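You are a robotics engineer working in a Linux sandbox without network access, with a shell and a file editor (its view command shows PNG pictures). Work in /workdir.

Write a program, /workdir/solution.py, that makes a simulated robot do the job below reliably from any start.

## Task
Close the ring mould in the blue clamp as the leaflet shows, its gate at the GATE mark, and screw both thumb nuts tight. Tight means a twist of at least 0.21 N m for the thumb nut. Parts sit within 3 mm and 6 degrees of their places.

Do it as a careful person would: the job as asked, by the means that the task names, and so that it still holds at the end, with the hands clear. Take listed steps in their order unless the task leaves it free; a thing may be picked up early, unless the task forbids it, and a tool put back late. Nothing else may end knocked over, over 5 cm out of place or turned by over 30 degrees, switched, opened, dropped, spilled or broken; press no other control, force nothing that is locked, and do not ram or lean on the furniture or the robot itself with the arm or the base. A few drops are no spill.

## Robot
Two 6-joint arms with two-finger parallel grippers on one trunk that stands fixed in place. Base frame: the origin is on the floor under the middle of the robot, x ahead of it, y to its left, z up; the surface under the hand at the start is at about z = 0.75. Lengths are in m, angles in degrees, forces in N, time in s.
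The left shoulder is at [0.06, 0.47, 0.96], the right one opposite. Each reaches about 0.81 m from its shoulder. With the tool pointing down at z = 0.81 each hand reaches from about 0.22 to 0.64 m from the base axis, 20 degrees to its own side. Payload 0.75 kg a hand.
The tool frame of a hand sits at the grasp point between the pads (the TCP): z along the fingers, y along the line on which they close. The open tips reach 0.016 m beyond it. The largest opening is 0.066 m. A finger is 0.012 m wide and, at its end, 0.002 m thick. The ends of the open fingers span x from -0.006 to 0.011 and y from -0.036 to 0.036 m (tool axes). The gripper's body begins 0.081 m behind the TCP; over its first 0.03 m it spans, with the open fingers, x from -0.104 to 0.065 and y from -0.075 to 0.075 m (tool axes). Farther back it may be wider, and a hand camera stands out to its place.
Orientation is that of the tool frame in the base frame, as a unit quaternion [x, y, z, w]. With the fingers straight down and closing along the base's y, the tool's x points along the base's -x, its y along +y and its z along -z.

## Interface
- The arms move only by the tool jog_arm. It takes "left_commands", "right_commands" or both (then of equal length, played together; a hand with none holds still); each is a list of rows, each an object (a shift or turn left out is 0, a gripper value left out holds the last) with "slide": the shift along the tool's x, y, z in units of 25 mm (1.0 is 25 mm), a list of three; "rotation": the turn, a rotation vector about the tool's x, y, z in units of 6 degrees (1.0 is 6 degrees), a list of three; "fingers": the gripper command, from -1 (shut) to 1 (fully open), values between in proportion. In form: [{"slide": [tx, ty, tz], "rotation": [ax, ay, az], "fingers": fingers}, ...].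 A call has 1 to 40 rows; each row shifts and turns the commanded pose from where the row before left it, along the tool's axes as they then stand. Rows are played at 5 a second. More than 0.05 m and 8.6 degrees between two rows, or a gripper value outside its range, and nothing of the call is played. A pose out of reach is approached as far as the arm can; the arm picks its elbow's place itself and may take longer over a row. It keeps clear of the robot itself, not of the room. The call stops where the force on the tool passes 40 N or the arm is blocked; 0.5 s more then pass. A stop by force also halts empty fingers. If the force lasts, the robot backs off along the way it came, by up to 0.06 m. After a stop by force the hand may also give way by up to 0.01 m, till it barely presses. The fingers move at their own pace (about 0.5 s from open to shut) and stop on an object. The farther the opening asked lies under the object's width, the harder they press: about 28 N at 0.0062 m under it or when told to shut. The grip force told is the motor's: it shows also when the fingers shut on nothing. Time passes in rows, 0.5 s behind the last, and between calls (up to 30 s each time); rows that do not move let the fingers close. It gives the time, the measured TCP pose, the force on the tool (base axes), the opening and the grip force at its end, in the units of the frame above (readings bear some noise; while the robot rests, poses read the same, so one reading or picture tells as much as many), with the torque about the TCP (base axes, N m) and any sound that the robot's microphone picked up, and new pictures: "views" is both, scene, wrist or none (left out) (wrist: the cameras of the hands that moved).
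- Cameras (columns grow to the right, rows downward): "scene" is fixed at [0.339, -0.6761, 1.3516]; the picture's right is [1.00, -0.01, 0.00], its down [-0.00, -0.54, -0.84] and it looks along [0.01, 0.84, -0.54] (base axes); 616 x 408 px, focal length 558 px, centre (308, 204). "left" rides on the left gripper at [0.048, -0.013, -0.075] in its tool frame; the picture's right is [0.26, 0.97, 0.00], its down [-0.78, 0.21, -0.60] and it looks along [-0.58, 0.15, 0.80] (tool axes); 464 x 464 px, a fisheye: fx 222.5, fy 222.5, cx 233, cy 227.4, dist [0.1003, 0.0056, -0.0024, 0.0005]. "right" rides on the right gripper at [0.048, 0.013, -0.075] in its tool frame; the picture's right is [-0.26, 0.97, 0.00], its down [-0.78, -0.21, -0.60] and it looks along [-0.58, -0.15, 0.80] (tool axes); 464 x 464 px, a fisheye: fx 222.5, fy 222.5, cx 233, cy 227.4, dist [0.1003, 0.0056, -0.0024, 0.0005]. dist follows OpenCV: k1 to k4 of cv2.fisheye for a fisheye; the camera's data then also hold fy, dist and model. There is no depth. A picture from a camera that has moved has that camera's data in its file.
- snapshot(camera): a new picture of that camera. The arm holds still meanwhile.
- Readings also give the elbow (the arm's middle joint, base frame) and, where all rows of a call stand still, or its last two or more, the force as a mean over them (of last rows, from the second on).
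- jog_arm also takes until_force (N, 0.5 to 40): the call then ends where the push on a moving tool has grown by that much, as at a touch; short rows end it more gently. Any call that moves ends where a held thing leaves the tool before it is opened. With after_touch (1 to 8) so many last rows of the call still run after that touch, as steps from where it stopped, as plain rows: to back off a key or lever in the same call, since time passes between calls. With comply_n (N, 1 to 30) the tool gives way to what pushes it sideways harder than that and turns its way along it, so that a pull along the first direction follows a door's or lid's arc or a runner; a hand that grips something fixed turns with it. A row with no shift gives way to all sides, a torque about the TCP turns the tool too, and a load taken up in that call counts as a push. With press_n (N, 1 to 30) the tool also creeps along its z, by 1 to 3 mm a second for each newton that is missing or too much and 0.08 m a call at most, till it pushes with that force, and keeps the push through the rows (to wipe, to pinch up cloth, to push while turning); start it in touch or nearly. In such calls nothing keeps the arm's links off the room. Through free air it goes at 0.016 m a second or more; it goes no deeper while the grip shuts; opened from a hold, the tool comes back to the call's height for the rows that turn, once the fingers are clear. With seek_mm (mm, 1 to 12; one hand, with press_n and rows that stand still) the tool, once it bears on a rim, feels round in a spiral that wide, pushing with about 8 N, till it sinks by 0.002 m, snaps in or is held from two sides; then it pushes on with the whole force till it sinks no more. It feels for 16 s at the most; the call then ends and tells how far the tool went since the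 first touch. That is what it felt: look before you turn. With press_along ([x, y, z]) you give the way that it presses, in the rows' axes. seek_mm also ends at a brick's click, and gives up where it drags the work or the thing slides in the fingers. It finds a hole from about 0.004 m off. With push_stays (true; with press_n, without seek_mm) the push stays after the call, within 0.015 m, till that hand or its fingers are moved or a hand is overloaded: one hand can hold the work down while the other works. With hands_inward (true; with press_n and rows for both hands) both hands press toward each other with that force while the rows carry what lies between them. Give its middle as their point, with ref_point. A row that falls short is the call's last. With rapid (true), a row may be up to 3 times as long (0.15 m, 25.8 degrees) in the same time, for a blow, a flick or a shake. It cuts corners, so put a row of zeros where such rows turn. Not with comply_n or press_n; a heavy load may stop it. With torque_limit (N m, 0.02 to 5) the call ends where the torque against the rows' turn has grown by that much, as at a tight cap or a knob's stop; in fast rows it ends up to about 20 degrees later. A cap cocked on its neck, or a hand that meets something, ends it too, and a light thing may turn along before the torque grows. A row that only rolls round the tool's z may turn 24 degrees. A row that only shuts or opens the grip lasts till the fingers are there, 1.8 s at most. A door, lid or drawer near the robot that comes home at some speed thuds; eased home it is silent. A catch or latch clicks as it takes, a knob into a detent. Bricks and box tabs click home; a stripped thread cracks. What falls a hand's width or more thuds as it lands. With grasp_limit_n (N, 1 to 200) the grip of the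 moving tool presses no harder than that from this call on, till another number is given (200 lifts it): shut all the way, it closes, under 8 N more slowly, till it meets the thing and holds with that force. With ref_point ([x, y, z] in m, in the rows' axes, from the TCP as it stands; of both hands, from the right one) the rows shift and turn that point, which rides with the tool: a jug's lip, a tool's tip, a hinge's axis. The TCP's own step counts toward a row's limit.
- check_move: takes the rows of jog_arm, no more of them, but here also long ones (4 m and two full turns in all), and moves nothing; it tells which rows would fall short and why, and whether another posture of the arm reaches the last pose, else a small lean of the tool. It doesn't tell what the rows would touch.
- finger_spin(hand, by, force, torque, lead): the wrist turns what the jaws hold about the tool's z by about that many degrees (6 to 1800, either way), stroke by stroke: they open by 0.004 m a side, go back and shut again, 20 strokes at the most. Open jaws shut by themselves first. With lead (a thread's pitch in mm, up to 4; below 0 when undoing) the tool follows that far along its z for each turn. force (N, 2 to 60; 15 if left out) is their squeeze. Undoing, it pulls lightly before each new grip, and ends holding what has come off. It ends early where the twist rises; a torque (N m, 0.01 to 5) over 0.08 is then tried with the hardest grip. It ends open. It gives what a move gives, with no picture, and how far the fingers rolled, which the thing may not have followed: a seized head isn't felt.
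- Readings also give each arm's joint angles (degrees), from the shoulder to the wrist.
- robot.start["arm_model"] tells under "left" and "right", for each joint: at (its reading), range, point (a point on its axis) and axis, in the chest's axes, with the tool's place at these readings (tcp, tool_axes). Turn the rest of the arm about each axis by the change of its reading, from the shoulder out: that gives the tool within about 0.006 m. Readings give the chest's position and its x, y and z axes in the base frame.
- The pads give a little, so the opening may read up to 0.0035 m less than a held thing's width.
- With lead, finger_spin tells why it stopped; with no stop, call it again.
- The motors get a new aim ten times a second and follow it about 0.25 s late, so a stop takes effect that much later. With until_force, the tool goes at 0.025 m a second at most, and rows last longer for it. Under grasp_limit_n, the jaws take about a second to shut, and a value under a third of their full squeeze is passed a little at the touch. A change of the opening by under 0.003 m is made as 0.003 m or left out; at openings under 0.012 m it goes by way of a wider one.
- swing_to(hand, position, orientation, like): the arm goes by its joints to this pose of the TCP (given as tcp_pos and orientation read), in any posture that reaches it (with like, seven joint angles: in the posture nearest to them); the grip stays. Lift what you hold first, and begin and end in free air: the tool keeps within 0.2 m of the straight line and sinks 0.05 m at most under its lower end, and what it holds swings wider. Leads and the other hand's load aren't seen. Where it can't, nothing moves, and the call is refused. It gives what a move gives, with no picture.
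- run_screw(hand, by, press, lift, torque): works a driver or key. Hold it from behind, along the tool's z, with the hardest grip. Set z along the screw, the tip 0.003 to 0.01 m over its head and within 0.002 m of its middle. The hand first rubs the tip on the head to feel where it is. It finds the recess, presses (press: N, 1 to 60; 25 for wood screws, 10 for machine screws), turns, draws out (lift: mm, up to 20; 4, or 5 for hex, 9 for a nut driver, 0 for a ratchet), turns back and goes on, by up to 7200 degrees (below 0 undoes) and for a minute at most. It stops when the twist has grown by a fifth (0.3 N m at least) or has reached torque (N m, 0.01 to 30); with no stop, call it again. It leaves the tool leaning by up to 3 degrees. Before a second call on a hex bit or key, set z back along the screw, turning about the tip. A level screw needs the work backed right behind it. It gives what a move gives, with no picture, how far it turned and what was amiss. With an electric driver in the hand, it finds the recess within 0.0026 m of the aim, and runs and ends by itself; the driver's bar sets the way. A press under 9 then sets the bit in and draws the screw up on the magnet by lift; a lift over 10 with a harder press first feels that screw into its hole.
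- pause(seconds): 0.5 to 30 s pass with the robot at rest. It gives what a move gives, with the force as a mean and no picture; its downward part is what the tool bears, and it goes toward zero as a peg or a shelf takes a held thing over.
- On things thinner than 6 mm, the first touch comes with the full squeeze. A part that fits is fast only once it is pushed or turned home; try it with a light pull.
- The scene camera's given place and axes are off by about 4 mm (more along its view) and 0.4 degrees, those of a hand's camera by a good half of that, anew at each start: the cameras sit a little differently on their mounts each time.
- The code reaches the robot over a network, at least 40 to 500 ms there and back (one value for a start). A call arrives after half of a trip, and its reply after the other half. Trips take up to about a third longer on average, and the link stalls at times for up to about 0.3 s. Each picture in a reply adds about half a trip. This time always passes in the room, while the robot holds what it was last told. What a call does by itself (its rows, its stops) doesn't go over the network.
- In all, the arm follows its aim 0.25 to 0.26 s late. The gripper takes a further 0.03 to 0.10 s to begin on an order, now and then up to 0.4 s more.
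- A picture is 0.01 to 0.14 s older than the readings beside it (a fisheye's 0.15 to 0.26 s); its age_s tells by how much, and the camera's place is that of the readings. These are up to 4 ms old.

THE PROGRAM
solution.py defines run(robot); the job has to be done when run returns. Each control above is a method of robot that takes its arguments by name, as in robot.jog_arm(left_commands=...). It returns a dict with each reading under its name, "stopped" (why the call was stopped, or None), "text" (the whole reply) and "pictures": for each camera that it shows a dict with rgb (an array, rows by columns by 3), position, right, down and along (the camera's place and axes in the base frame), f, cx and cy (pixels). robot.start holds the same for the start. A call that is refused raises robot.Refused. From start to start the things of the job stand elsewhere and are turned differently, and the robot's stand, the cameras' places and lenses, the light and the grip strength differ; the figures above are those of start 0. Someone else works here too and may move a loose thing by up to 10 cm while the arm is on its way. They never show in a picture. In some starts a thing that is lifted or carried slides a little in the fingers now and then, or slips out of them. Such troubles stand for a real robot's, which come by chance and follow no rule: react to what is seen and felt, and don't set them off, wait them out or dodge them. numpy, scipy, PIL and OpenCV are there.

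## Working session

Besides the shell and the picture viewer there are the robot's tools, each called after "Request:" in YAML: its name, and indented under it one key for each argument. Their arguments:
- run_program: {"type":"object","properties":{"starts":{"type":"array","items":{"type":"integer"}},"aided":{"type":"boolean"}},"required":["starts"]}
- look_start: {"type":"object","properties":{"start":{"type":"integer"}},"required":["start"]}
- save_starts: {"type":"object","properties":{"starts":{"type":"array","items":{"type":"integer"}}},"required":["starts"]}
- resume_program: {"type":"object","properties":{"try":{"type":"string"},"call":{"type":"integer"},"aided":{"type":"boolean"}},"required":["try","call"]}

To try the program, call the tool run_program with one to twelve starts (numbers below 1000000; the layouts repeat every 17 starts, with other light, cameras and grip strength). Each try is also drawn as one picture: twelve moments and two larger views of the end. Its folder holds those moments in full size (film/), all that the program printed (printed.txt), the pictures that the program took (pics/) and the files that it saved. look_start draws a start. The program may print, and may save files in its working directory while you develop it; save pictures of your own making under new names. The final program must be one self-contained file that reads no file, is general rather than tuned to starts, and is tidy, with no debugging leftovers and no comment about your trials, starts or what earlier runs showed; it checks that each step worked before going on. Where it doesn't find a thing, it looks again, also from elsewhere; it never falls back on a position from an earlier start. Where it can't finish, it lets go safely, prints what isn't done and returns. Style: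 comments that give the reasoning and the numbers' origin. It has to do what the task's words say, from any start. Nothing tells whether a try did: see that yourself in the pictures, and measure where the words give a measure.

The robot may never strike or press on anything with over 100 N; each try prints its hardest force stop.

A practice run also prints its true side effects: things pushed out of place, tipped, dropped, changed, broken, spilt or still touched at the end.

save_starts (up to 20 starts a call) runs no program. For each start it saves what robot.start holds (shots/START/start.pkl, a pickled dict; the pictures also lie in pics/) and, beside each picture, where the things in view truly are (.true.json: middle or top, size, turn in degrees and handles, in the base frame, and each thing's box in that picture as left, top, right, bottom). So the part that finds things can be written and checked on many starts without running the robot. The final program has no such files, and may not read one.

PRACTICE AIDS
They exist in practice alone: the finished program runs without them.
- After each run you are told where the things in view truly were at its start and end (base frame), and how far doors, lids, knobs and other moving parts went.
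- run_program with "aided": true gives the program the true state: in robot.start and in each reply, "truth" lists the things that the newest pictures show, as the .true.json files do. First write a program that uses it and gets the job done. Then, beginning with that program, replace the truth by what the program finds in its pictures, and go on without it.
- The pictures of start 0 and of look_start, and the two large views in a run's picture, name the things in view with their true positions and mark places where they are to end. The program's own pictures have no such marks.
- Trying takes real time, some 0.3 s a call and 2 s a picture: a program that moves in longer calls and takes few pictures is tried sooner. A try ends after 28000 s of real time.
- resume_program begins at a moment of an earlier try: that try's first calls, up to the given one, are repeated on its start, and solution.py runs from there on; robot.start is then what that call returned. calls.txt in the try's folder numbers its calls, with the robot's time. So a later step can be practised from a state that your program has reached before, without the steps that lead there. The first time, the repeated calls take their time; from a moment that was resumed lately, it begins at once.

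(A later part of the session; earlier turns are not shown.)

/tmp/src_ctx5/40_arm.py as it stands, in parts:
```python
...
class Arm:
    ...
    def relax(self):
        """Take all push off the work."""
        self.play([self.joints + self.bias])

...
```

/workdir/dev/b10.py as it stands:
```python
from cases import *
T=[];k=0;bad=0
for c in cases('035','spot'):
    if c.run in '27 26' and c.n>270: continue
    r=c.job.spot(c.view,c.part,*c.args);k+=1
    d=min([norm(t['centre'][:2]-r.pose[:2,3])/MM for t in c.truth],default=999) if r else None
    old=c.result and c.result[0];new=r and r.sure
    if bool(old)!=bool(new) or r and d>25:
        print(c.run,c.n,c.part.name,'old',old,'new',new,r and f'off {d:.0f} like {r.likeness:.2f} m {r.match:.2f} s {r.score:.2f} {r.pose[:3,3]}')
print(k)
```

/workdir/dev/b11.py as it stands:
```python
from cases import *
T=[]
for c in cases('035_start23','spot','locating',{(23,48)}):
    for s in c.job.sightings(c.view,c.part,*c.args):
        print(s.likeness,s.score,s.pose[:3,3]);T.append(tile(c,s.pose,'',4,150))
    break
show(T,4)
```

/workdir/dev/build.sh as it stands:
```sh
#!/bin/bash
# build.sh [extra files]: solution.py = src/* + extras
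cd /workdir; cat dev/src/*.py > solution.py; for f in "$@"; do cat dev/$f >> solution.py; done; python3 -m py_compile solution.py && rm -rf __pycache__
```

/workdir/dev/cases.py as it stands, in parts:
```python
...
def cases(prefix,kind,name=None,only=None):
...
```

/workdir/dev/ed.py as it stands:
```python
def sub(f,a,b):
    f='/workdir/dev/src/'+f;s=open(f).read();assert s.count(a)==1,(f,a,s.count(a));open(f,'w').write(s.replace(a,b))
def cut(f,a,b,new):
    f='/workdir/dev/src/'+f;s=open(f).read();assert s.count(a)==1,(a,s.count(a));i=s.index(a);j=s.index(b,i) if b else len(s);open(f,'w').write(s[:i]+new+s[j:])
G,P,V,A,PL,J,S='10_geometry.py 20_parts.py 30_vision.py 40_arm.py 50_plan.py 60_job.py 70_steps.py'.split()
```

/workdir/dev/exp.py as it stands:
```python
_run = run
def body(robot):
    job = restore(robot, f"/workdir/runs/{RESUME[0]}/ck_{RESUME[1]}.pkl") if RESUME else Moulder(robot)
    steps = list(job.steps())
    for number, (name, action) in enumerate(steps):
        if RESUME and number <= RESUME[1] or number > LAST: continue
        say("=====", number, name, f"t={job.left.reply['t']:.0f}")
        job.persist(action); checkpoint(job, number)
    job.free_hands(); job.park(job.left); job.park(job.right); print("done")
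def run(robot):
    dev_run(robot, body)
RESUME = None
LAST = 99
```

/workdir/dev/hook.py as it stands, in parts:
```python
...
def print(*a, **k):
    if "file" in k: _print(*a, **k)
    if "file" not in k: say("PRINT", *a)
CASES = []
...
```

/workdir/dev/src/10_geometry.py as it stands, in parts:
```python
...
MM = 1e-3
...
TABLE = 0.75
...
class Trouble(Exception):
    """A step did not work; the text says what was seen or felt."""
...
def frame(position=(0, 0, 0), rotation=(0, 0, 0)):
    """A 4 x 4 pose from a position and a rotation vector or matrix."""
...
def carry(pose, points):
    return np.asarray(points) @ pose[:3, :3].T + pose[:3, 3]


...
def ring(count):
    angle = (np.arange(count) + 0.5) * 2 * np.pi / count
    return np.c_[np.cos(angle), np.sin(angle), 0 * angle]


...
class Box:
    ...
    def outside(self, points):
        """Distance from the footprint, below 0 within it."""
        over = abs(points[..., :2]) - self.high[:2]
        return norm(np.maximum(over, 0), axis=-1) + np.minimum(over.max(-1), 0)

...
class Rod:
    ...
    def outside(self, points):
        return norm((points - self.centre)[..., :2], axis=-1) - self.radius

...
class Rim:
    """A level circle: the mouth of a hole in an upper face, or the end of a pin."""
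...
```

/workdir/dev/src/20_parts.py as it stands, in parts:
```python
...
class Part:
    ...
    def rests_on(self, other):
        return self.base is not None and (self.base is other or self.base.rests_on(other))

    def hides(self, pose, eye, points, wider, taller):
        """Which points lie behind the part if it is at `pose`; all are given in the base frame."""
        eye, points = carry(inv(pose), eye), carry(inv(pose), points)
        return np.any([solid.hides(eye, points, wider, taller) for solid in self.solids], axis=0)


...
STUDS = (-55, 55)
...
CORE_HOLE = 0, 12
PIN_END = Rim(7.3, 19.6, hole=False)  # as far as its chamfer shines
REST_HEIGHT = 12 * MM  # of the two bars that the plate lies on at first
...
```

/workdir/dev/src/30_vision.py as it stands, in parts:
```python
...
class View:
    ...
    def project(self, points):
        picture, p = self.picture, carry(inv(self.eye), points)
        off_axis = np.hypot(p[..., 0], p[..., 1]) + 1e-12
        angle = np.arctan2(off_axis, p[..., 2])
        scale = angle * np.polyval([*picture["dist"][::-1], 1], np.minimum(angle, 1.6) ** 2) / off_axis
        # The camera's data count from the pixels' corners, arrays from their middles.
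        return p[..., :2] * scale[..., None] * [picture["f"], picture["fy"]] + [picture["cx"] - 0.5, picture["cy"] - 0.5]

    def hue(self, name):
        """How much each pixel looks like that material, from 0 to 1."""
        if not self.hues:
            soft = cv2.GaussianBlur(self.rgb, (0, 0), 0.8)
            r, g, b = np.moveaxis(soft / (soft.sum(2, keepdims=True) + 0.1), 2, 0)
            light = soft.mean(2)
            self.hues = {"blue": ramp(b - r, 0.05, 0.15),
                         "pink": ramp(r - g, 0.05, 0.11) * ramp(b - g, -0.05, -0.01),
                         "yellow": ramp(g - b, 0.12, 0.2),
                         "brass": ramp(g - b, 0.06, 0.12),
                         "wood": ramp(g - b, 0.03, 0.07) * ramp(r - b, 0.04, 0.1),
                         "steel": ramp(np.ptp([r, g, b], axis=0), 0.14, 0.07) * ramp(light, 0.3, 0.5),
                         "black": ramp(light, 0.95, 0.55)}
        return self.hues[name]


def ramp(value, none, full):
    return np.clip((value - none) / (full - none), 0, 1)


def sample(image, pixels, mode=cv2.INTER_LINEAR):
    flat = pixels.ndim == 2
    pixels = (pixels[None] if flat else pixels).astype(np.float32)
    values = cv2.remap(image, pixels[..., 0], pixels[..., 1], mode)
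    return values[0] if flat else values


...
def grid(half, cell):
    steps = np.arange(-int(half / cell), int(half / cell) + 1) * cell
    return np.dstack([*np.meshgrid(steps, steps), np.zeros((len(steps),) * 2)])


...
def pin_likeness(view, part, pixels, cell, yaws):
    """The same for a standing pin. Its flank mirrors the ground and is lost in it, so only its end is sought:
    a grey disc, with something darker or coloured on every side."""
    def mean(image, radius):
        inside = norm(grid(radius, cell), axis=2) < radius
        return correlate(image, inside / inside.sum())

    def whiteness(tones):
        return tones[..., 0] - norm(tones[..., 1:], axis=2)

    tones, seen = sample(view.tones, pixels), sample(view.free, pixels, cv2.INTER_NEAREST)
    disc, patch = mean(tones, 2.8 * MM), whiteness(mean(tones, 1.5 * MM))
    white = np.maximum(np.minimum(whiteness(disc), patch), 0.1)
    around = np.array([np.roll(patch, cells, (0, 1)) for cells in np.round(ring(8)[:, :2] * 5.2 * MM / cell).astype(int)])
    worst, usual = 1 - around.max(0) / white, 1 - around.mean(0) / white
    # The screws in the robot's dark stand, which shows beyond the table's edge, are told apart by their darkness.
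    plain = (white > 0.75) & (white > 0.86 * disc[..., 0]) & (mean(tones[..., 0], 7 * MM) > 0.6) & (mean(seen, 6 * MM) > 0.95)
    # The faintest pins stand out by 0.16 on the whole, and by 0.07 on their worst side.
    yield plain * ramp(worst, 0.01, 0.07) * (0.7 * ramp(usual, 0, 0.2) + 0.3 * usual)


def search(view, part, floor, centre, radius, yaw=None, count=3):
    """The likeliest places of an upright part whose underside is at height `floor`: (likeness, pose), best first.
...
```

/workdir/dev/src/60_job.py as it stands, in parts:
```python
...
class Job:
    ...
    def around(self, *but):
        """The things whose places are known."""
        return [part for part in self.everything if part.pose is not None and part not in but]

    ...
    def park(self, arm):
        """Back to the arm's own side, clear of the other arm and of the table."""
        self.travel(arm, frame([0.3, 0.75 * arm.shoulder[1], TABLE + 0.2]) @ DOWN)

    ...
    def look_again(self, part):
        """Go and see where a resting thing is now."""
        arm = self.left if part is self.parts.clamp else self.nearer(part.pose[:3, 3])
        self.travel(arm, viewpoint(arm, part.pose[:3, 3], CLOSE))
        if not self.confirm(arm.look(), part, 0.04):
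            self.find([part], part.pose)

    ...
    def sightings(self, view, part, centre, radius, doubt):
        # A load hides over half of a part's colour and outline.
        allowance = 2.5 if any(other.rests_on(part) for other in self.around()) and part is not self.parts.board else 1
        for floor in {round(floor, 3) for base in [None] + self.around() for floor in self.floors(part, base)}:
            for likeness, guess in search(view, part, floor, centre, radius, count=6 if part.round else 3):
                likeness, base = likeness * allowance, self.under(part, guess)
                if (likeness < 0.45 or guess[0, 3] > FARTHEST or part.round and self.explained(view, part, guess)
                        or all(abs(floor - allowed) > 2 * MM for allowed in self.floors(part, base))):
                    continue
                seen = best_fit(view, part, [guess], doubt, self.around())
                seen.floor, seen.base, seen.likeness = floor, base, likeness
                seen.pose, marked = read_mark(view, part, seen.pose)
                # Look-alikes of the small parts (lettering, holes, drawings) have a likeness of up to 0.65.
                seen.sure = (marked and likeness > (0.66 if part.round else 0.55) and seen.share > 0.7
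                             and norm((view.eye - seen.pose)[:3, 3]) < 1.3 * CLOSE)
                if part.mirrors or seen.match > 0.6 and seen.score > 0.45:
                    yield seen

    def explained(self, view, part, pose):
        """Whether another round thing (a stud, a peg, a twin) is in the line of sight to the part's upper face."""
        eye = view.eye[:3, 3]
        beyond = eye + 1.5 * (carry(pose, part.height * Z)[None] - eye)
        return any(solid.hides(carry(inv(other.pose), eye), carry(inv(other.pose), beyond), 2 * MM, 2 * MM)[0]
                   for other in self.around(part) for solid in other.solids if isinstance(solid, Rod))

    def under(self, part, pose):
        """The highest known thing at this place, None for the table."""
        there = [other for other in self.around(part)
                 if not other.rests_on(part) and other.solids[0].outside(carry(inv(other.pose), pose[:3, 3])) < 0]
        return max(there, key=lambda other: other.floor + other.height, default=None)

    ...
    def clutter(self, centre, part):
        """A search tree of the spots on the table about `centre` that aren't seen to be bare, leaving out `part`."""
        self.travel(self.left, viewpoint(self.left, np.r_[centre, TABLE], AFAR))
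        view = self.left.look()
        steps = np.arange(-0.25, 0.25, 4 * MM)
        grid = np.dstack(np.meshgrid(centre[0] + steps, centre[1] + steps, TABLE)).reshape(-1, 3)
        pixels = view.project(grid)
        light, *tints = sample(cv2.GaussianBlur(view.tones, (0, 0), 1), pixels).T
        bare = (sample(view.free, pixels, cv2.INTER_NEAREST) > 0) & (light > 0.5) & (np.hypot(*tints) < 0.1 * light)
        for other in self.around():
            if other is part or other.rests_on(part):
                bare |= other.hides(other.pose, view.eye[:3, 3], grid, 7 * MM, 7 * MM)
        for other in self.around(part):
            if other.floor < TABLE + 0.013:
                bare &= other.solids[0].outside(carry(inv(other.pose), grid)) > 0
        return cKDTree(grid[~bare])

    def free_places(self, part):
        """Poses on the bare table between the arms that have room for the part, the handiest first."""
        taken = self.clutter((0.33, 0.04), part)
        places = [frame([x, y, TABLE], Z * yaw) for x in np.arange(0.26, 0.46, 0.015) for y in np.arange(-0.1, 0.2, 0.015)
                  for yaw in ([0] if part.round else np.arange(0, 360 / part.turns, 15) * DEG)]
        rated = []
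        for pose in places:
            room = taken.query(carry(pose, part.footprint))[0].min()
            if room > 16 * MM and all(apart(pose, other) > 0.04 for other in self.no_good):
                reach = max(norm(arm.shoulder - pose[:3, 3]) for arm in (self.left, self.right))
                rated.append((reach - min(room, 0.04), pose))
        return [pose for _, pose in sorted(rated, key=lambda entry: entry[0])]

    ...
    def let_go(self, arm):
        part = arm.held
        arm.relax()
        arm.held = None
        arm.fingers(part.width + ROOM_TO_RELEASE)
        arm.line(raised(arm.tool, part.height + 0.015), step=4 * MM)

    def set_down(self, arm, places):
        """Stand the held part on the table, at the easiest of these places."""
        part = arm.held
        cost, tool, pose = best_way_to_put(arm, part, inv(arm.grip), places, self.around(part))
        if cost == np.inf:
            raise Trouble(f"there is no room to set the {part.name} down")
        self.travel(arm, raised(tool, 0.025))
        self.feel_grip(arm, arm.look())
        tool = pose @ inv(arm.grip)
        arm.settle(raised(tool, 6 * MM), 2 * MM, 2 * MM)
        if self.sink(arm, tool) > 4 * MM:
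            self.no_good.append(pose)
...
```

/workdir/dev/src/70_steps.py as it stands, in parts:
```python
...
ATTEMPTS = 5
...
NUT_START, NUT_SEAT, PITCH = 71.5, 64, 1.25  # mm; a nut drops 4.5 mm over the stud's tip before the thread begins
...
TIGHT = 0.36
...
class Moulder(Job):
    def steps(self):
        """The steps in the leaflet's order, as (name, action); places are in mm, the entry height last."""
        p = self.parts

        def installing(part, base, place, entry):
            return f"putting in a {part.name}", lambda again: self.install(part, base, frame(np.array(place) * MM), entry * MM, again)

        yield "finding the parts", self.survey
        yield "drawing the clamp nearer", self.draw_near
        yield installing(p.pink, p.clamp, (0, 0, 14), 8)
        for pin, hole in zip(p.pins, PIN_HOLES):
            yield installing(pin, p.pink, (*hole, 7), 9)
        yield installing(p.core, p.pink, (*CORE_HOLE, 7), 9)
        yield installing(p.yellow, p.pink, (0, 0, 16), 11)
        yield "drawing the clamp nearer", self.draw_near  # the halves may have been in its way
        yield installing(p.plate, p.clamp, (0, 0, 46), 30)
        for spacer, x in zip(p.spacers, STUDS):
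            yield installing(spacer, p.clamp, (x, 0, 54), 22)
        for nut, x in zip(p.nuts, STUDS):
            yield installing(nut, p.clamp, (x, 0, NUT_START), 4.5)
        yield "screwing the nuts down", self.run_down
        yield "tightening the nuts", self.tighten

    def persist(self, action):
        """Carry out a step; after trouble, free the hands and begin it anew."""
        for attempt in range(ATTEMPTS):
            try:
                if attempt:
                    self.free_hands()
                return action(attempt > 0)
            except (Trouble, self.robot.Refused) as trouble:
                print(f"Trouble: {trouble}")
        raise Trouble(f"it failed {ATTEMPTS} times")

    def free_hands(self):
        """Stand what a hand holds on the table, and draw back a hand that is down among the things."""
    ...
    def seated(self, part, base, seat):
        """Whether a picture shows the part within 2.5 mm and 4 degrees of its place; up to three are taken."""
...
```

```bash
cd /workdir/dev; python3 - <<'E'
from ed import *
sub(P,'Rim(7.3, 19.6, hole=False)','Rim(7, 19.7, hole=False)')
sub(V,'''        return self.hues[name]
''','''        return self.hues[name]

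    def bare(self, points):
        """Which of these points are seen to have the table's grey."""
        pixels = self.project(points)
        light, *tints = sample(cv2.GaussianBlur(self.tones, (0, 0), 1), pixels).T
        return (sample(self.free, pixels, cv2.INTER_NEAREST) > 0) & (light > 0.5) & (np.hypot(*tints) < 0.1 * light)
''')
sub(V,'''    # The screws in the robot's dark stand, which shows beyond the table's edge, are told apart by their darkness.
    plain = (white > 0.75) & (white > 0.86 * disc[..., 0]) & (mean(tones[..., 0], 7 * MM) > 0.6) & (mean(seen, 6 * MM) > 0.95)
''','''    plain = (white > 0.75) & (white > 0.86 * disc[..., 0]) & (mean(seen, 6 * MM) > 0.95)
''')
cut(J,'''        steps = np.arange(-0.25, 0.25''','''    def free_places''','''        spots = (grid(0.25, 4 * MM) + [*centre, TABLE]).reshape(-1, 3)
        bare = view.bare(spots)
        for other in self.around():
            if other is part or other.rests_on(part):
                bare |= other.hides(other.pose, view.eye[:3, 3], spots, 7 * MM, 7 * MM)
        for other in self.around(part):
            if other.floor < TABLE + 0.013:
                bare &= other.solids[0].outside(carry(inv(other.pose), spots)) > 0
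        return cKDTree(spots[~bare])

''')
sub(J,'''                    continue
                seen = best_fit''','''                    continue
                # Beyond the table's edge, the screws in the robot's stand look like small parts.
                if part.round and not base and view.bare(carry(guess, ring(24) * (part.radius + 14 * MM))).mean() < 0.6:
                    continue
                seen = best_fit''')
E
sed -i 's/^show(T,4)//' b11.py; python3 b11.py; sed -i "s/    r=c.job.spot/    if c.part.pose is None and any(p.rests_on(c.part) for p in c.job.around()): c.part.pose=frame([0,0,0])@[p for p in c.job.around() if p.base is c.part][0].pose\n    r=c.job.spot/" b10.py; time python3 b10.py
```

```text
0.90759814 0.7116722015628958 [0.31 0.01 0.76]
0.9040415 0.5819008191798353 [0.33 0.05 0.76]
23 3 clamp old False new False off 31 like 0.76 m 1.00 s 0.93 [0.42 0.19 0.75]
24 331 clamp old None new True off 2 like 1.07 m 1.00 s 0.90 [0.44 0.13 0.75]
24 335 clamp old None new False off 25 like 0.62 m 0.84 s 0.78 [0.46 0.14 0.75]
24 340 clamp old None new True off 2 like 1.09 m 1.00 s 0.87 [0.44 0.13 0.75]
25 228 locating pin old True new None None
25 258 locating pin old False new True off 3 like 0.82 m 0.92 s 0.64 [0.29 0.05 0.75]
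25 295 locating pin old False new True off 3 like 0.81 m 0.92 s 0.75 [0.29 0.05 0.75]
25 311 locating pin old False new True off 2 like 0.83 m 0.92 s 0.76 [0.29 0.05 0.75]
25 321 locating pin old False new True off 2 like 0.83 m 0.92 s 0.78 [0.29 0.05 0.75]
25 325 locating pin old False new True off 3 like 0.83 m 1.00 s 0.76 [0.29 0.05 0.75]
25 334 locating pin old False new False off 999 like 0.78 m 1.00 s 0.91 [0.29 0.05 0.75]
25 337 locating pin old False new True off 4 like 0.84 m 0.83 s 0.61 [0.29 0.05 0.75]
25 339 locating pin old False new True off 2 like 0.82 m 0.83 s 0.69 [0.29 0.05 0.75]
25 363 locating pin old False new True off 2 like 0.83 m 0.83 s 0.72 [0.29 0.05 0.75]
26 250 locating pin old False new True off 3 like 0.80 m 0.67 s 0.50 [0.33 0.   0.75]
27 223 locating pin old False new True off 4 like 0.83 m 1.00 s 0.65 [0.37 0.   0.75]
27 236 locating pin old False new False off 137 like 0.79 m 1.00 s 0.88 [0.37 0.01 0.75]
27 239 locating pin old False new True off 4 like 0.83 m 0.75 s 0.54 [0.37 0.   0.75]
27 241 locating pin old False new True off 3 like 0.82 m 0.83 s 0.69 [0.37 0.   0.75]
27 243 locating pin old False new True off 3 like 0.81 m 0.83 s 0.70 [0.37 0.   0.75]
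27 245 locating pin old False new False off 999 like 0.81 m 1.00 s 0.80 [0.36 0.   0.75]
27 247 locating pin old False new True off 4 like 0.82 m 0.92 s 0.66 [0.37 0.   0.75]
27 252 locating pin old False new True off 3 like 0.79 m 0.67 s 0.65 [0.37 0.   0.75]
27 261 locating pin old False new True off 2 like 0.83 m 0.83 s 0.65 [0.37 0.   0.75]
301
real	5m58.005s
user	5m57.369s
sys	0m1.239s
```

```bash
cd /workdir/dev; cat > b11.py <<'E'
from cases import *
import cProfile,pstats
for c in cases('035_start25','spot','locating',{(25,228)}):
    centre,radius,_=c.args;print(centre,radius)
    for like,guess in search(c.view,c.part,TABLE,centre,radius,count=3):
        print(like,guess[:3,3],c.job.under(c.part,guess),c.job.explained(c.view,c.part,guess),c.view.bare(carry(guess,ring(24)*18*MM)).mean())
pr=cProfile.Profile();cs=0
for c in cases('035_start25','spot'):
    pr.runcall(c.job.spot,c.view,c.part,*c.args);cs+=1
    if cs>25: break
pstats.Stats(pr).sort_stats('cumtime').print_stats(14)
E
python3 b11.py | cut -c1-150 | grep -v "^$"
```

```text
[0.29 0.05] 0.147
0.8868505 [0.42 0.04 0.75] <sol.Part object at 0x7f4f53c101a0> True 0.0
0.88358784 [0.36 0.1  0.75] <sol.Part object at 0x7f4f53c101a0> True 0.25
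0.8730079 [0.35 0.06 0.75] <sol.Part object at 0x7f4f53c101a0> True 0.2916666666666667
         1030387 function calls (1025091 primitive calls) in 34.336 seconds
   Ordered by: cumulative time
   List reduced from 235 to 14 due to restriction <14>
   ncalls  tottime  percall  cumtime  percall filename:lineno(function)
       26    0.000    0.000   34.336    1.321 /workdir/dev/src/60_job.py:184(spot)
  2441/26    0.001    0.000   34.336    1.321 {built-in method builtins.max}
       52    0.007    0.000   34.335    0.660 /workdir/dev/src/60_job.py:189(sightings)
       69    0.172    0.002   33.633    0.487 /workdir/dev/src/30_vision.py:228(search)
     2470    0.462    0.000   32.041    0.013 /workdir/dev/src/30_vision.py:190(face_likeness)
    12117    0.017    0.000   29.987    0.002 /workdir/dev/src/30_vision.py:186(correlate)
    12117   29.770    0.002   29.770    0.002 {filter2D}
    35813    1.377    0.000    1.377    0.000 {method 'reduce' of 'numpy.ufunc' objects}
     3210    0.096    0.000    0.684    0.000 /workdir/dev/src/10_geometry.py:107(outside)
       37    0.000    0.000    0.569    0.015 /workdir/dev/src/30_vision.py:174(best_fit)
      111    0.000    0.000    0.569    0.005 /workdir/dev/src/30_vision.py:176(<genexpr>)
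       74    0.047    0.001    0.568    0.008 /workdir/dev/src/30_vision.py:141(fit)
```

```bash
cd /workdir/dev; python3 - <<'E'
from ed import *
sub(J,'count=6 if part.round else 3','count=20 if part.round else 3')
sub(S,'''        yield "tightening the nuts", self.tighten
''','''        yield "tightening the nuts", self.tighten
        yield "seeing that both nuts are down on their spacers", self.inspect
''')
sub(S,'''            except (Trouble, self.robot.Refused) as trouble:
''','''            except (Trouble, self.robot.Refused, ValueError, cv2.error) as trouble:  # the last two: a fit broke down
''')
sub(S,'''        arm.relax()
        return min(felt[-2:]) >= TIGHT
''','''        arm.relax()
        return min(felt[-2:]) >= TIGHT

    def inspect(self, again):
        """A nut that had jammed higher up would feel tight too."""
        self.free_hands()
        self.look_again(self.parts.clamp)
        for nut, x in zip(self.parts.nuts, STUDS):
            if not self.seated(nut, self.parts.clamp, frame(np.array([x, 0, NUT_SEAT]) * MM)):
                raise Trouble("a nut isn't seen on its spacer")

    def withdraw(self, again):
        self.free_hands()
        self.park(self.left)
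        self.park(self.right)
''')
cut(S,'def run(robot):',None,'''def run(robot):
    job = Moulder(robot)
    steps = list(job.steps())
    try:
        while steps:
            job.persist(steps[0][1])
            del steps[0]
        print("The mould is closed and both nuts are tight.")
    except Trouble as trouble:
        print(f"Gave up, for {trouble}. Not done:", "; ".join(name for name, _ in steps))
    try:
        job.persist(job.withdraw)
    except Trouble:
        print("The hands could not be cleared.")
''')
sub(S,'f"it failed {ATTEMPTS} times"','f"a step failed {ATTEMPTS} times"')
E
sed -i 's/say("PRINT", \*a)/say("PRINT", *a, *([traceback.format_exc()] if sys.exc_info()[0] not in (None, Trouble) else []))/' hook.py
./build.sh hook.py exp.py
```

```text
(no output)
```

Request:
run_program:
  starts: [24,25,26,27,29,30,31,32,33,34]
  aided: true

```text
start 24: the program ran to its end; ended at 1377 s after 816 calls; force stops 0; side effects: none; picture: runs/037_start24/film.png
truly, at the start (base frame, m): mould clamp middle [0.436, 0.131, 0.788], turned -16.0 degrees; pink mould half middle [0.484, 0.364, 0.758], turned -40.0 degrees; brass core middle [0.37, -0.097, 0.772], turned -90.0 degrees; yellow mould half middle [0.579, 0.101, 0.758], turned 101.0 degrees; pressure plate middle [0.561, -0.047, 0.766], turned -61.0 degrees; locating pin middle [0.367, -0.017, 0.766], turned -90.0 degrees; spacer middle [0.409, -0.027, 0.767], turned -90.0 degrees; locating pin middle [0.367, -0.057, 0.766], turned -90.0 degrees; spacer middle [0.409, -0.087, 0.767], turned -90.0 degrees; thumb nut middle [0.454, -0.026, 0.77], turned -90.0 degrees; thumb nut middle [0.454, -0.086, 0.77], turned -90.0 degrees; fittings board middle [0.412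, -0.057, 0.756], turned -90.0 degrees; plate rest middle [0.561, -0.047, 0.756], turned -61.0 degrees
truly, at the end (base frame, m): mould clamp middle [0.434, 0.136, 0.788], turned -18.0 degrees; pink mould half middle [0.434, 0.136, 0.772], turned -18.0 degrees; yellow mould half middle [0.434, 0.136, 0.788], turned -18.0 degrees; pressure plate middle [0.434, 0.135, 0.8], turned -18.0 degrees; spacer middle [0.485, 0.119, 0.809], turned -59.0 degrees; thumb nut middle [0.381, 0.153, 0.822], turned -95.0 degrees; thumb nut middle [0.486, 0.12, 0.822], turned -49.0 degrees; ring case middle [0.49, 0.485, 0.769], turned -89.0 degrees; pad middle [0.49, 0.525, 0.753], turned -90.0 degrees; ring case middle [0.575, 0.485, 0.769], turned -86.0 degrees; fittings board middle [0.411, -0.056, 0.756], turned -90.0 degrees; counterweight middle [0.575, -0.531, 0.767], turned -90.0 degrees; weight board middle [0.605, -0.565, 0.765], turned -90.0 degrees; plate rest middle [0.561, -0.047, 0.756], turned -61.0 degrees

start 25: the program ran to its end; ended at 1449 s after 962 calls; force stops 0; side effects: none; picture: runs/037_start25/film.png
truly, at the start (base frame, m): mould clamp middle [0.412, 0.041, 0.788], turned -90.0 degrees; pink mould half middle [0.31, 0.223, 0.758], turned -72.0 degrees; brass core middle [0.355, -0.2, 0.772], turned -58.0 degrees; yellow mould half middle [0.474, 0.208, 0.758], turned 23.0 degrees; pressure plate middle [0.529, -0.152, 0.766], turned -112.0 degrees; locating pin middle [0.31, -0.134, 0.766], turned -58.0 degrees; spacer middle [0.351, -0.12, 0.767], turned -58.0 degrees; locating pin middle [0.331, -0.168, 0.766], turned -58.0 degrees; spacer middle [0.383, -0.171, 0.767], turned -58.0 degrees; thumb nut middle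 [0.389, -0.097, 0.77], turned -58.0 degrees; thumb nut middle [0.421, -0.148, 0.77], turned -58.0 degrees; fittings board middle [0.369, -0.144, 0.756], turned -58.0 degrees; plate rest middle [0.529, -0.152, 0.756], turned -112.0 degrees; mould leaflet middle [0.746, 0.106, 0.883], turned -85.0 degrees
truly, at the end (base frame, m): mould clamp middle [0.386, 0.072, 0.788], turned -104.0 degrees; pink mould half middle [0.387, 0.071, 0.772], turned -104.0 degrees; yellow mould half middle [0.386, 0.071, 0.788], turned -104.0 degrees; pressure plate middle [0.386, 0.071, 0.8], turned -104.0 degrees; spacer middle [0.373, 0.019, 0.809], turned -37.0 degrees; thumb nut middle [0.4, 0.125, 0.822], turned -57.0 degrees; thumb nut middle [0.373, 0.018, 0.822], turned -57.0 degrees; ring case middle [0.355, 0.435, 0.769], turned -94.0 degrees; ring case middle [0.44, 0.435, 0.769], turned -89.0 degrees; ring case middle [0.355, 0.515, 0.769], turned -87.0 degrees; pad middle [0.44, 0.475, 0.753], turned -90.0 degrees; ring case middle [0.44, 0.515, 0.769], turned -85.0 degrees; fittings board middle [0.369, -0.143, 0.756], turned -59.0 degrees; ring case middle [0.525, 0.435, 0.769], turned -86.0 degrees; ring case middle [0.525, 0.515, 0.769], turned -93.0 degrees; plate rest middle [0.529, -0.153, 0.756], turned -112.0 degrees

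start 26: the program ran to its end; ended at 849 s after 412 calls; force stops 0; side effects: none; picture: runs/037_start26/film.png
truly, at the start (base frame, m): mould clamp middle [0.52, 0.051, 0.788], turned -171.0 degrees; pink mould half middle [0.32, 0.03, 0.758], turned 166.0 degrees; brass core middle [0.415, -0.202, 0.772], turned -64.0 degrees; yellow mould half middle [0.362, 0.186, 0.758], turned -82.0 degrees; pressure plate middle [0.581, -0.175, 0.766], turned -81.0 degrees; locating pin middle [0.378, -0.131, 0.766], turned -64.0 degrees; spacer middle [0.42, -0.122, 0.767], turned -64.0 degrees; locating pin middle [0.395, -0.167, 0.766], turned -64.0 degrees; spacer middle [0.446, -0.176, 0.767], turned -64.0 degrees; thumb nut middle [0.46, -0.103, 0.77], turned -64.0 degrees; thumb nut middle [0.486, -0.157, 0.77], turned -64.0 degrees; fittings board middle [0.435, -0.148, 0.756], turned -64.0 degrees; plate rest middle [0.581, -0.175, 0.756], turned -81.0 degrees; ring case middle [0.405, 0.435, 0.769], turned -94.0 degrees
truly, at the end (base frame, m): mould clamp middle [0.428, 0.106, 0.788], turned -175.0 degrees; pink mould half middle [0.428, 0.106, 0.772], turned -175.0 degrees; brass core middle [0.415, -0.202, 0.772], turned -64.0 degrees; yellow mould half middle [0.362, 0.186, 0.758], turned -82.0 degrees; pressure plate middle [0.581, -0.175, 0.766], turned -81.0 degrees; locating pin middle [0.378, -0.131, 0.766], turned -64.0 degrees; spacer middle [0.42, -0.122, 0.767], turned -64.0 degrees; locating pin middle [0.438, 0.133, 0.786], turned 18.0 degrees; spacer middle [0.446, -0.176, 0.767], turned -64.0 degrees; thumb nut middle [0.46, -0.103, 0.77], turned -64.0 degrees; thumb nut middle [0.486, -0.157, 0.77], turned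 -64.0 degrees; fittings board middle [0.435, -0.148, 0.756], turned -64.0 degrees; ring case middle [0.49, 0.435, 0.769], turned -89.0 degrees; ring case middle [0.575, 0.435, 0.769], turned -86.0 degrees; ring case middle [0.405, 0.435, 0.769], turned -94.0 degrees; pad middle [0.49, 0.475, 0.753], turned -90.0 degrees
ATTEMPTS} times")
<run_path>.Trouble: a step failed 5 times

start 27: the program ran to its end; ended at 703 s after 368 calls; force stops 0; side effects: none; picture: runs/037_start27/film.png
truly, at the start (base frame, m): mould clamp middle [0.458, 0.099, 0.788], turned -108.0 degrees; pink mould half middle [0.456, 0.261, 0.758], turned -128.0 degrees; brass core middle [0.441, -0.161, 0.772], turned -102.0 degrees; yellow mould half middle [0.624, 0.118, 0.758], turned -98.0 degrees; pressure plate middle [0.627, -0.076, 0.766], turned -78.0 degrees; locating pin middle [0.454, -0.082, 0.766], turned -102.0 degrees; spacer middle [0.493, -0.1, 0.767], turned -102.0 degrees; locating pin middle [0.446, -0.121, 0.766], turned -102.0 degrees; spacer middle [0.481, -0.159, 0.767], turned -102.0 degrees; thumb nut middle [0.538, -0.109, 0.77], turned -102.0 degrees; thumb nut middle [0.526, -0.168, 0.77], turned -102.0 degrees; fittings board middle [0.49, -0.13, 0.756], turned -102.0 degrees; plate rest middle [0.627, -0.076, 0.756], turned -78.0 degrees
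truly, at the end (base frame, m): mould clamp middle [0.458, 0.099, 0.788], turned -108.0 degrees; pink mould half middle [0.458, 0.099, 0.772], turned -107.0 degrees; yellow mould half middle [0.459, 0.099, 0.788], turned -107.0 degrees; pressure plate middle [0.627, -0.076, 0.766], turned -78.0 degrees; spacer middle [0.493, -0.1, 0.767], turned -101.0 degrees; spacer middle [0.481, -0.159, 0.767], turned -101.0 degrees; thumb nut middle [0.537, -0.109, 0.77], turned -101.0 degrees; thumb nut middle [0.525, -0.168, 0.77], turned -101.0 degrees; fittings board middle [0.49, -0.13, 0.756], turned -101.0 degrees; plate rest middle [0.627, -0.076, 0.756], turned -78.0 degrees; counterweight middle [0.625, -0.531, 0.767], turned -90.0 degrees
ATTEMPTS} times")
<run_path>.Trouble: a step failed 5 times

start 29: the program ran to its end; ended at 1648 s after 902 calls; force stops 0; side effects: none; picture: runs/037_start29/film.png
truly, at the start (base frame, m): mould clamp middle [0.509, 0.056, 0.788], turned 42.0 degrees; pink mould half middle [0.523, 0.221, 0.758], turned -122.0 degrees; brass core middle [0.366, -0.183, 0.772], turned -93.0 degrees; yellow mould half middle [0.401, 0.251, 0.758], turned 87.0 degrees; pressure plate middle [0.544, -0.139, 0.766], turned -95.0 degrees; locating pin middle [0.368, -0.103, 0.766], turned -93.0 degrees; spacer middle [0.409, -0.116, 0.767], turned -93.0 degrees; locating pin middle [0.365, -0.143, 0.766], turned -93.0 degrees; spacer middle [0.406, -0.176, 0.767], turned -93.0 degrees; thumb nut middle [0.454, -0.118, 0.77], turned -93.0 degrees; thumb nut middle [0.451, -0.178, 0.77], turned -93.0 degrees; fittings board middle [0.41, -0.146, 0.756], turned -93.0 degrees; plate rest middle [0.544, -0.139, 0.756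], turned -95.0 degrees; mould leaflet middle [0.733, 0.157, 0.883], turned -96.0 degrees; ring case middle [0.355, 0.435, 0.769], turned -94.0 degrees; ring case middle [0.44, 0.435, 0.769], turned -89.0 degrees
truly, at the end (base frame, m): mould clamp middle [0.419, 0.096, 0.788], turned 15.0 degrees; pink mould half middle [0.419, 0.096, 0.772], turned 15.0 degrees; yellow mould half middle [0.419, 0.096, 0.788], turned 14.0 degrees; pressure plate middle [0.419, 0.096, 0.8], turned 15.0 degrees; spacer middle [0.471, 0.11, 0.809], turned -62.0 degrees; thumb nut middle [0.365, 0.082, 0.822], turned -85.0 degrees; thumb nut middle [0.472, 0.11, 0.822], turned -66.0 degrees; pad middle [0.44, 0.475, 0.753], turned -90.0 degrees; fittings board middle [0.41, -0.146, 0.756], turned -93.0 degrees; counterweight middle [0.525, -0.581, 0.767], turned -90.0 degrees; plate rest middle [0.544, -0.139, 0.756], turned -95.0 degrees; counterweight middle [0.525, -0.649, 0.767], turned -90.0 degrees; weight board middle [0.555, -0.615, 0.765], turned -90.0 degrees; stop rod middle [0.655, -0.58, 0.81], turned -90.0 degrees

start 30: the program ran to its end; ended at 719 s after 363 calls; force stops 0; side effects: none; picture: runs/037_start30/film.png
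truly, at the start (base frame, m): mould clamp middle [0.523, 0.213, 0.788], turned -164.0 degrees; pink mould half middle [0.365, 0.198, 0.758], turned 115.0 degrees; brass core middle [0.347, -0.023, 0.772], turned -115.0 degrees; yellow mould half middle [0.556, 0.348, 0.758], turned 107.0 degrees; pressure plate middle [0.547, 0.054, 0.766], turned -91.0 degrees; locating pin middle [0.377, 0.051, 0.766], turned -115.0 degrees; spacer middle [0.411, 0.025, 0.767], turned -115.0 degrees; locating pin middle [0.361, 0.015, 0.766], turned -115.0 degrees; spacer middle [0.386, -0.03, 0.767], turned -115.0 degrees; thumb nut middle [0.452, 0.006, 0.77], turned -115.0 degrees; thumb nut middle [0.427, -0.048, 0.77], turned -115.0 degrees; fittings board middle [0.402, -0.004, 0.756], turned -115.0 degrees; plate rest middle [0.547, 0.054, 0.756], turned -91.0 degrees; ring case middle [0.405, 0.535, 0.769], turned -94.0 degrees; ring case middle [0.49, 0.535, 0.769], turned -89.0 degrees
truly, at the end (base frame, m): mould clamp middle [0.514, 0.221, 0.788], turned -155.0 degrees; pink mould half middle [0.514, 0.221, 0.772], turned -156.0 degrees; brass core middle [0.347, -0.023, 0.772], turned -114.0 degrees; yellow mould half middle [0.556, 0.348, 0.758], turned 107.0 degrees; pressure plate middle [0.547, 0.054, 0.766], turned -91.0 degrees; locating pin middle [0.524, 0.248, 0.79], turned -76.0 degrees; spacer middle [0.411, 0.025, 0.767], turned -114.0 degrees; locating pin middle [0.36, 0.015, 0.766], turned -114.0 degrees; spacer middle [0.386, -0.03, 0.767], turned -114.0 degrees; thumb nut middle [0.452, 0.006, 0.77], turned -114.0 degrees; thumb nut middle [0.427, -0.048, 0.77], turned -114.0 degrees; fittings board middle [0.401, -0.004, 0.756], turned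 -114.0 degrees; plate rest middle [0.547, 0.054, 0.756], turned -91.0 degrees; mould leaflet middle [0.798, 0.065, 0.883], turned -95.0 degrees; ring case middle [0.575, 0.535, 0.769], turned -86.0 degrees; pad middle [0.49, 0.575, 0.753], turned -90.0 degrees
ATTEMPTS} times")
<run_path>.Trouble: a step failed 5 times

start 31: the program ran to its end; ended at 1375 s after 815 calls; force stops 0; side effects: none; picture: runs/037_start31/film.png
truly, at the start (base frame, m): mould clamp middle [0.495, 0.152, 0.788], turned 156.0 degrees; pink mould half middle [0.314, 0.172, 0.758], turned 142.0 degrees; brass core middle [0.323, -0.073, 0.772], turned -79.0 degrees; yellow mould half middle [0.522, 0.305, 0.758], turned 156.0 degrees; pressure plate middle [0.526, -0.02, 0.766], turned -86.0 degrees; locating pin middle [0.306, 0.005, 0.766], turned -79.0 degrees; spacer middle [0.349, 0.003, 0.767], turned -79.0 degrees; locating pin middle [0.313, -0.035, 0.766], turned -79.0 degrees; spacer middle [0.36, -0.056, 0.767], turned -79.0 degrees; thumb nut middle [0.393, 0.011, 0.77], turned -79.0 degrees; thumb nut middle [0.404, -0.048, 0.77], turned -79.0 degrees; fittings board middle [0.357, -0.026, 0.756], turned -79.0 degrees; plate rest middle [0.526, -0.02, 0.756], turned -86.0 degrees; ring case middle [0.355, 0.535, 0.769], turned -94.0 degrees; ring case middle [0.44, 0.535, 0.769], turned -89.0 degrees; mould leaflet middle [0.748, 0.166, 0.883], turned -102.0 degrees
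truly, at the end (base frame, m): mould clamp middle [0.471, 0.172, 0.788], turned 165.0 degrees; pink mould half middle [0.471, 0.172, 0.772], turned 164.0 degrees; yellow mould half middle [0.471, 0.172, 0.788], turned 164.0 degrees; pressure plate middle [0.472, 0.172, 0.8], turned -16.0 degrees; spacer middle [0.419, 0.187, 0.809], turned -111.0 degrees; spacer middle [0.524, 0.158, 0.809], turned -28.0 degrees; thumb nut middle [0.524, 0.157, 0.822], turned -147.0 degrees; thumb nut middle [0.418, 0.186, 0.822], turned -78.0 degrees; ring case middle [0.355, 0.535, 0.769], turned -94.0 degrees; ring case middle [0.44, 0.535, 0.769], turned -89.0 degrees; counterweight middle [0.525, -0.481, 0.767], turned -90.0 degrees; ring case middle [0.355, 0.615, 0.769], turned -87.0 degrees; pad middle [0.44, 0.575, 0.753], turned -90.0 degrees; ring case middle [0.525, 0.535, 0.769], turned -86.0 degrees; counterweight middle [0.525, -0.549, 0.767], turned -90.0 degrees; ring case middle [0.44, 0.615, 0.769], turned -85.0 degrees

start 32: the program ran to its end; ended at 1035 s after 642 calls; force stops 0; side effects: none; picture: runs/037_start32/film.png
truly, at the start (base frame, m): mould clamp middle [0.393, 0.138, 0.788], turned 92.0 degrees; pink mould half middle [0.278, 0.189, 0.758], turned 166.0 degrees; brass core middle [0.35, -0.12, 0.772], turned -58.0 degrees; yellow mould half middle [0.501, 0.284, 0.758], turned -108.0 degrees; pressure plate middle [0.53, 0.024, 0.766], turned -110.0 degrees; locating pin middle [0.305, -0.054, 0.766], turned -58.0 degrees; spacer middle [0.346, -0.04, 0.767], turned -58.0 degrees; locating pin middle [0.326, -0.088, 0.766], turned -58.0 degrees; spacer middle [0.377, -0.091, 0.767], turned -58.0 degrees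; thumb nut middle [0.384, -0.016, 0.77], turned -58.0 degrees; thumb nut middle [0.416, -0.067, 0.77], turned -58.0 degrees; fittings board middle [0.364, -0.064, 0.756], turned -58.0 degrees; plate rest middle [0.53, 0.024, 0.756], turned -110.0 degrees; mould leaflet middle [0.709, 0.238, 0.883], turned -85.0 degrees; ring case middle [0.355, 0.535, 0.769], turned -94.0 degrees; ring case middle [0.44, 0.535, 0.769], turned -89.0 degrees
truly, at the end (base frame, m): mould clamp middle [0.393, 0.138, 0.788], turned 92.0 degrees; pink mould half middle [0.393, 0.137, 0.772], turned 92.0 degrees; brass core middle [0.381, 0.137, 0.781], turned -78.0 degrees; yellow mould half middle [0.294, 0.067, 0.758], turned 19.0 degrees; pressure plate middle [0.53, 0.024, 0.766], turned -110.0 degrees; locating pin middle [0.418, 0.152, 0.781], turned -33.0 degrees; spacer middle [0.345, -0.039, 0.767], turned -58.0 degrees; locating pin middle [0.42, 0.125, 0.784], turned 46.0 degrees; spacer middle [0.377, -0.09, 0.767], turned -58.0 degrees; thumb nut middle [0.384, -0.016, 0.77], turned -58.0 degrees; thumb nut middle [0.415, -0.067, 0.77], turned -58.0 degrees; fittings board middle [0.364, -0.063, 0.756], turned -58.0 degrees; plate rest middle [0.53, 0.024, 0.756], turned -110.0 degrees; counterweight middle [0.525, -0.481, 0.767], turned -90.0 degrees; weight board middle [0.555, -0.515, 0.765], turned -90.0 degrees; stop rod middle [0.655, -0.48, 0.81], turned -90.0 degrees
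ATTEMPTS} times")
<run_path>.Trouble: a step failed 5 times

start 33: the program ran to its end; ended at 1342 s after 826 calls; force stops 0; side effects: none; picture: runs/037_start33/film.png
truly, at the start (base frame, m): mould clamp middle [0.455, 0.105, 0.788], turned -58.0 degrees; pink mould half middle [0.284, 0.063, 0.758], turned 84.0 degrees; brass core middle [0.346, -0.136, 0.772], turned -80.0 degrees; yellow mould half middle [0.413, 0.263, 0.758], turned -149.0 degrees; pressure plate middle [0.516, -0.074, 0.766], turned -109.0 degrees; locating pin middle [0.329, -0.058, 0.766], turned -80.0 degrees; spacer middle [0.373, -0.061, 0.767], turned -80.0 degrees; locating pin middle [0.336, -0.097, 0.766], turned -80.0 degrees; spacer middle [0.383, -0.12, 0.767], turned -80.0 degrees; thumb nut middle [0.417, -0.053, 0.77], turned -80.0 degrees; thumb nut middle [0.427, -0.112, 0.77], turned -80.0 degrees; fittings board middle [0.381, -0.09, 0.756], turned -80.0 degrees; plate rest middle [0.516, -0.074, 0.756], turned -109.0 degrees; counterweight middle [0.525, -0.531, 0.767], turned -90.0 degrees
truly, at the end (base frame, m): mould clamp middle [0.435, 0.133, 0.788], turned -60.0 degrees; pink mould half middle [0.434, 0.133, 0.772], turned -60.0 degrees; yellow mould half middle [0.435, 0.134, 0.788], turned -59.0 degrees; pressure plate middle [0.435, 0.133, 0.8], turned -59.0 degrees; spacer middle [0.462, 0.086, 0.809], turned -80.0 degrees; thumb nut middle [0.407, 0.181, 0.822], turned -72.0 degrees; thumb nut middle [0.462, 0.085, 0.822], turned -69.0 degrees; pad middle [0.44, 0.525, 0.753], turned -90.0 degrees; fittings board middle [0.38, -0.09, 0.756], turned -80.0 degrees; counterweight middle [0.525, -0.531, 0.767], turned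 -90.0 degrees; counterweight middle [0.525, -0.599, 0.767], turned -90.0 degrees; weight board middle [0.555, -0.565, 0.765], turned -90.0 degrees; plate rest middle [0.516, -0.074, 0.756], turned -110.0 degrees; stop rod middle [0.655, -0.53, 0.81], turned -90.0 degrees

start 34: the program ran to its end; ended at 1244 s after 820 calls; force stops 0; side effects: none; picture: runs/037_start34/film.png
truly, at the start (base frame, m): mould clamp middle [0.437, 0.118, 0.788], turned -166.0 degrees; pink mould half middle [0.29, 0.145, 0.758], turned 114.0 degrees; brass core middle [0.318, -0.118, 0.772], turned -104.0 degrees; yellow mould half middle [0.457, 0.238, 0.758], turned 83.0 degrees; pressure plate middle [0.493, -0.088, 0.766], turned -87.0 degrees; locating pin middle [0.334, -0.039, 0.766], turned -104.0 degrees; spacer middle [0.372, -0.059, 0.767], turned -104.0 degrees; locating pin middle [0.324, -0.078, 0.766], turned -104.0 degrees; spacer middle [0.358, -0.117, 0.767], turned -104.0 degrees; thumb nut middle [0.416, -0.07, 0.77], turned -104.0 degrees; thumb nut middle [0.402, -0.128, 0.77], turned -104.0 degrees; fittings board middle [0.368, -0.089, 0.756], turned -104.0 degrees; plate rest middle [0.493, -0.088, 0.756], turned -87.0 degrees
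truly, at the end (base frame, m): mould clamp middle [0.434, 0.124, 0.788], turned -165.0 degrees; pink mould half middle [0.434, 0.124, 0.772], turned -165.0 degrees; yellow mould half middle [0.434, 0.123, 0.788], turned -165.0 degrees; pressure plate middle [0.434, 0.123, 0.8], turned 15.0 degrees; spacer middle [0.382, 0.11, 0.809], turned 75.0 degrees; spacer middle [0.487, 0.138, 0.809], turned -148.0 degrees; thumb nut middle [0.381, 0.11, 0.822], turned -94.0 degrees; thumb nut middle [0.487, 0.138, 0.822], turned -101.0 degrees; ring case middle [0.355, 0.485, 0.769], turned -94.0 degrees; ring case middle [0.44, 0.485, 0.769], turned -89.0 degrees; ring case middle [0.355, 0.565, 0.769], turned -87.0 degrees; pad middle [0.44, 0.525, 0.753], turned -90.0 degrees; ring case middle [0.44, 0.565, 0.769], turned -85.0 degrees; ring case middle [0.525, 0.485, 0.769], turned -86.0 degrees; fittings board middle [0.367, -0.088, 0.756], turned -104.0 degrees; counterweight middle [0.525, -0.531, 0.767], turned -90.0 degrees
```

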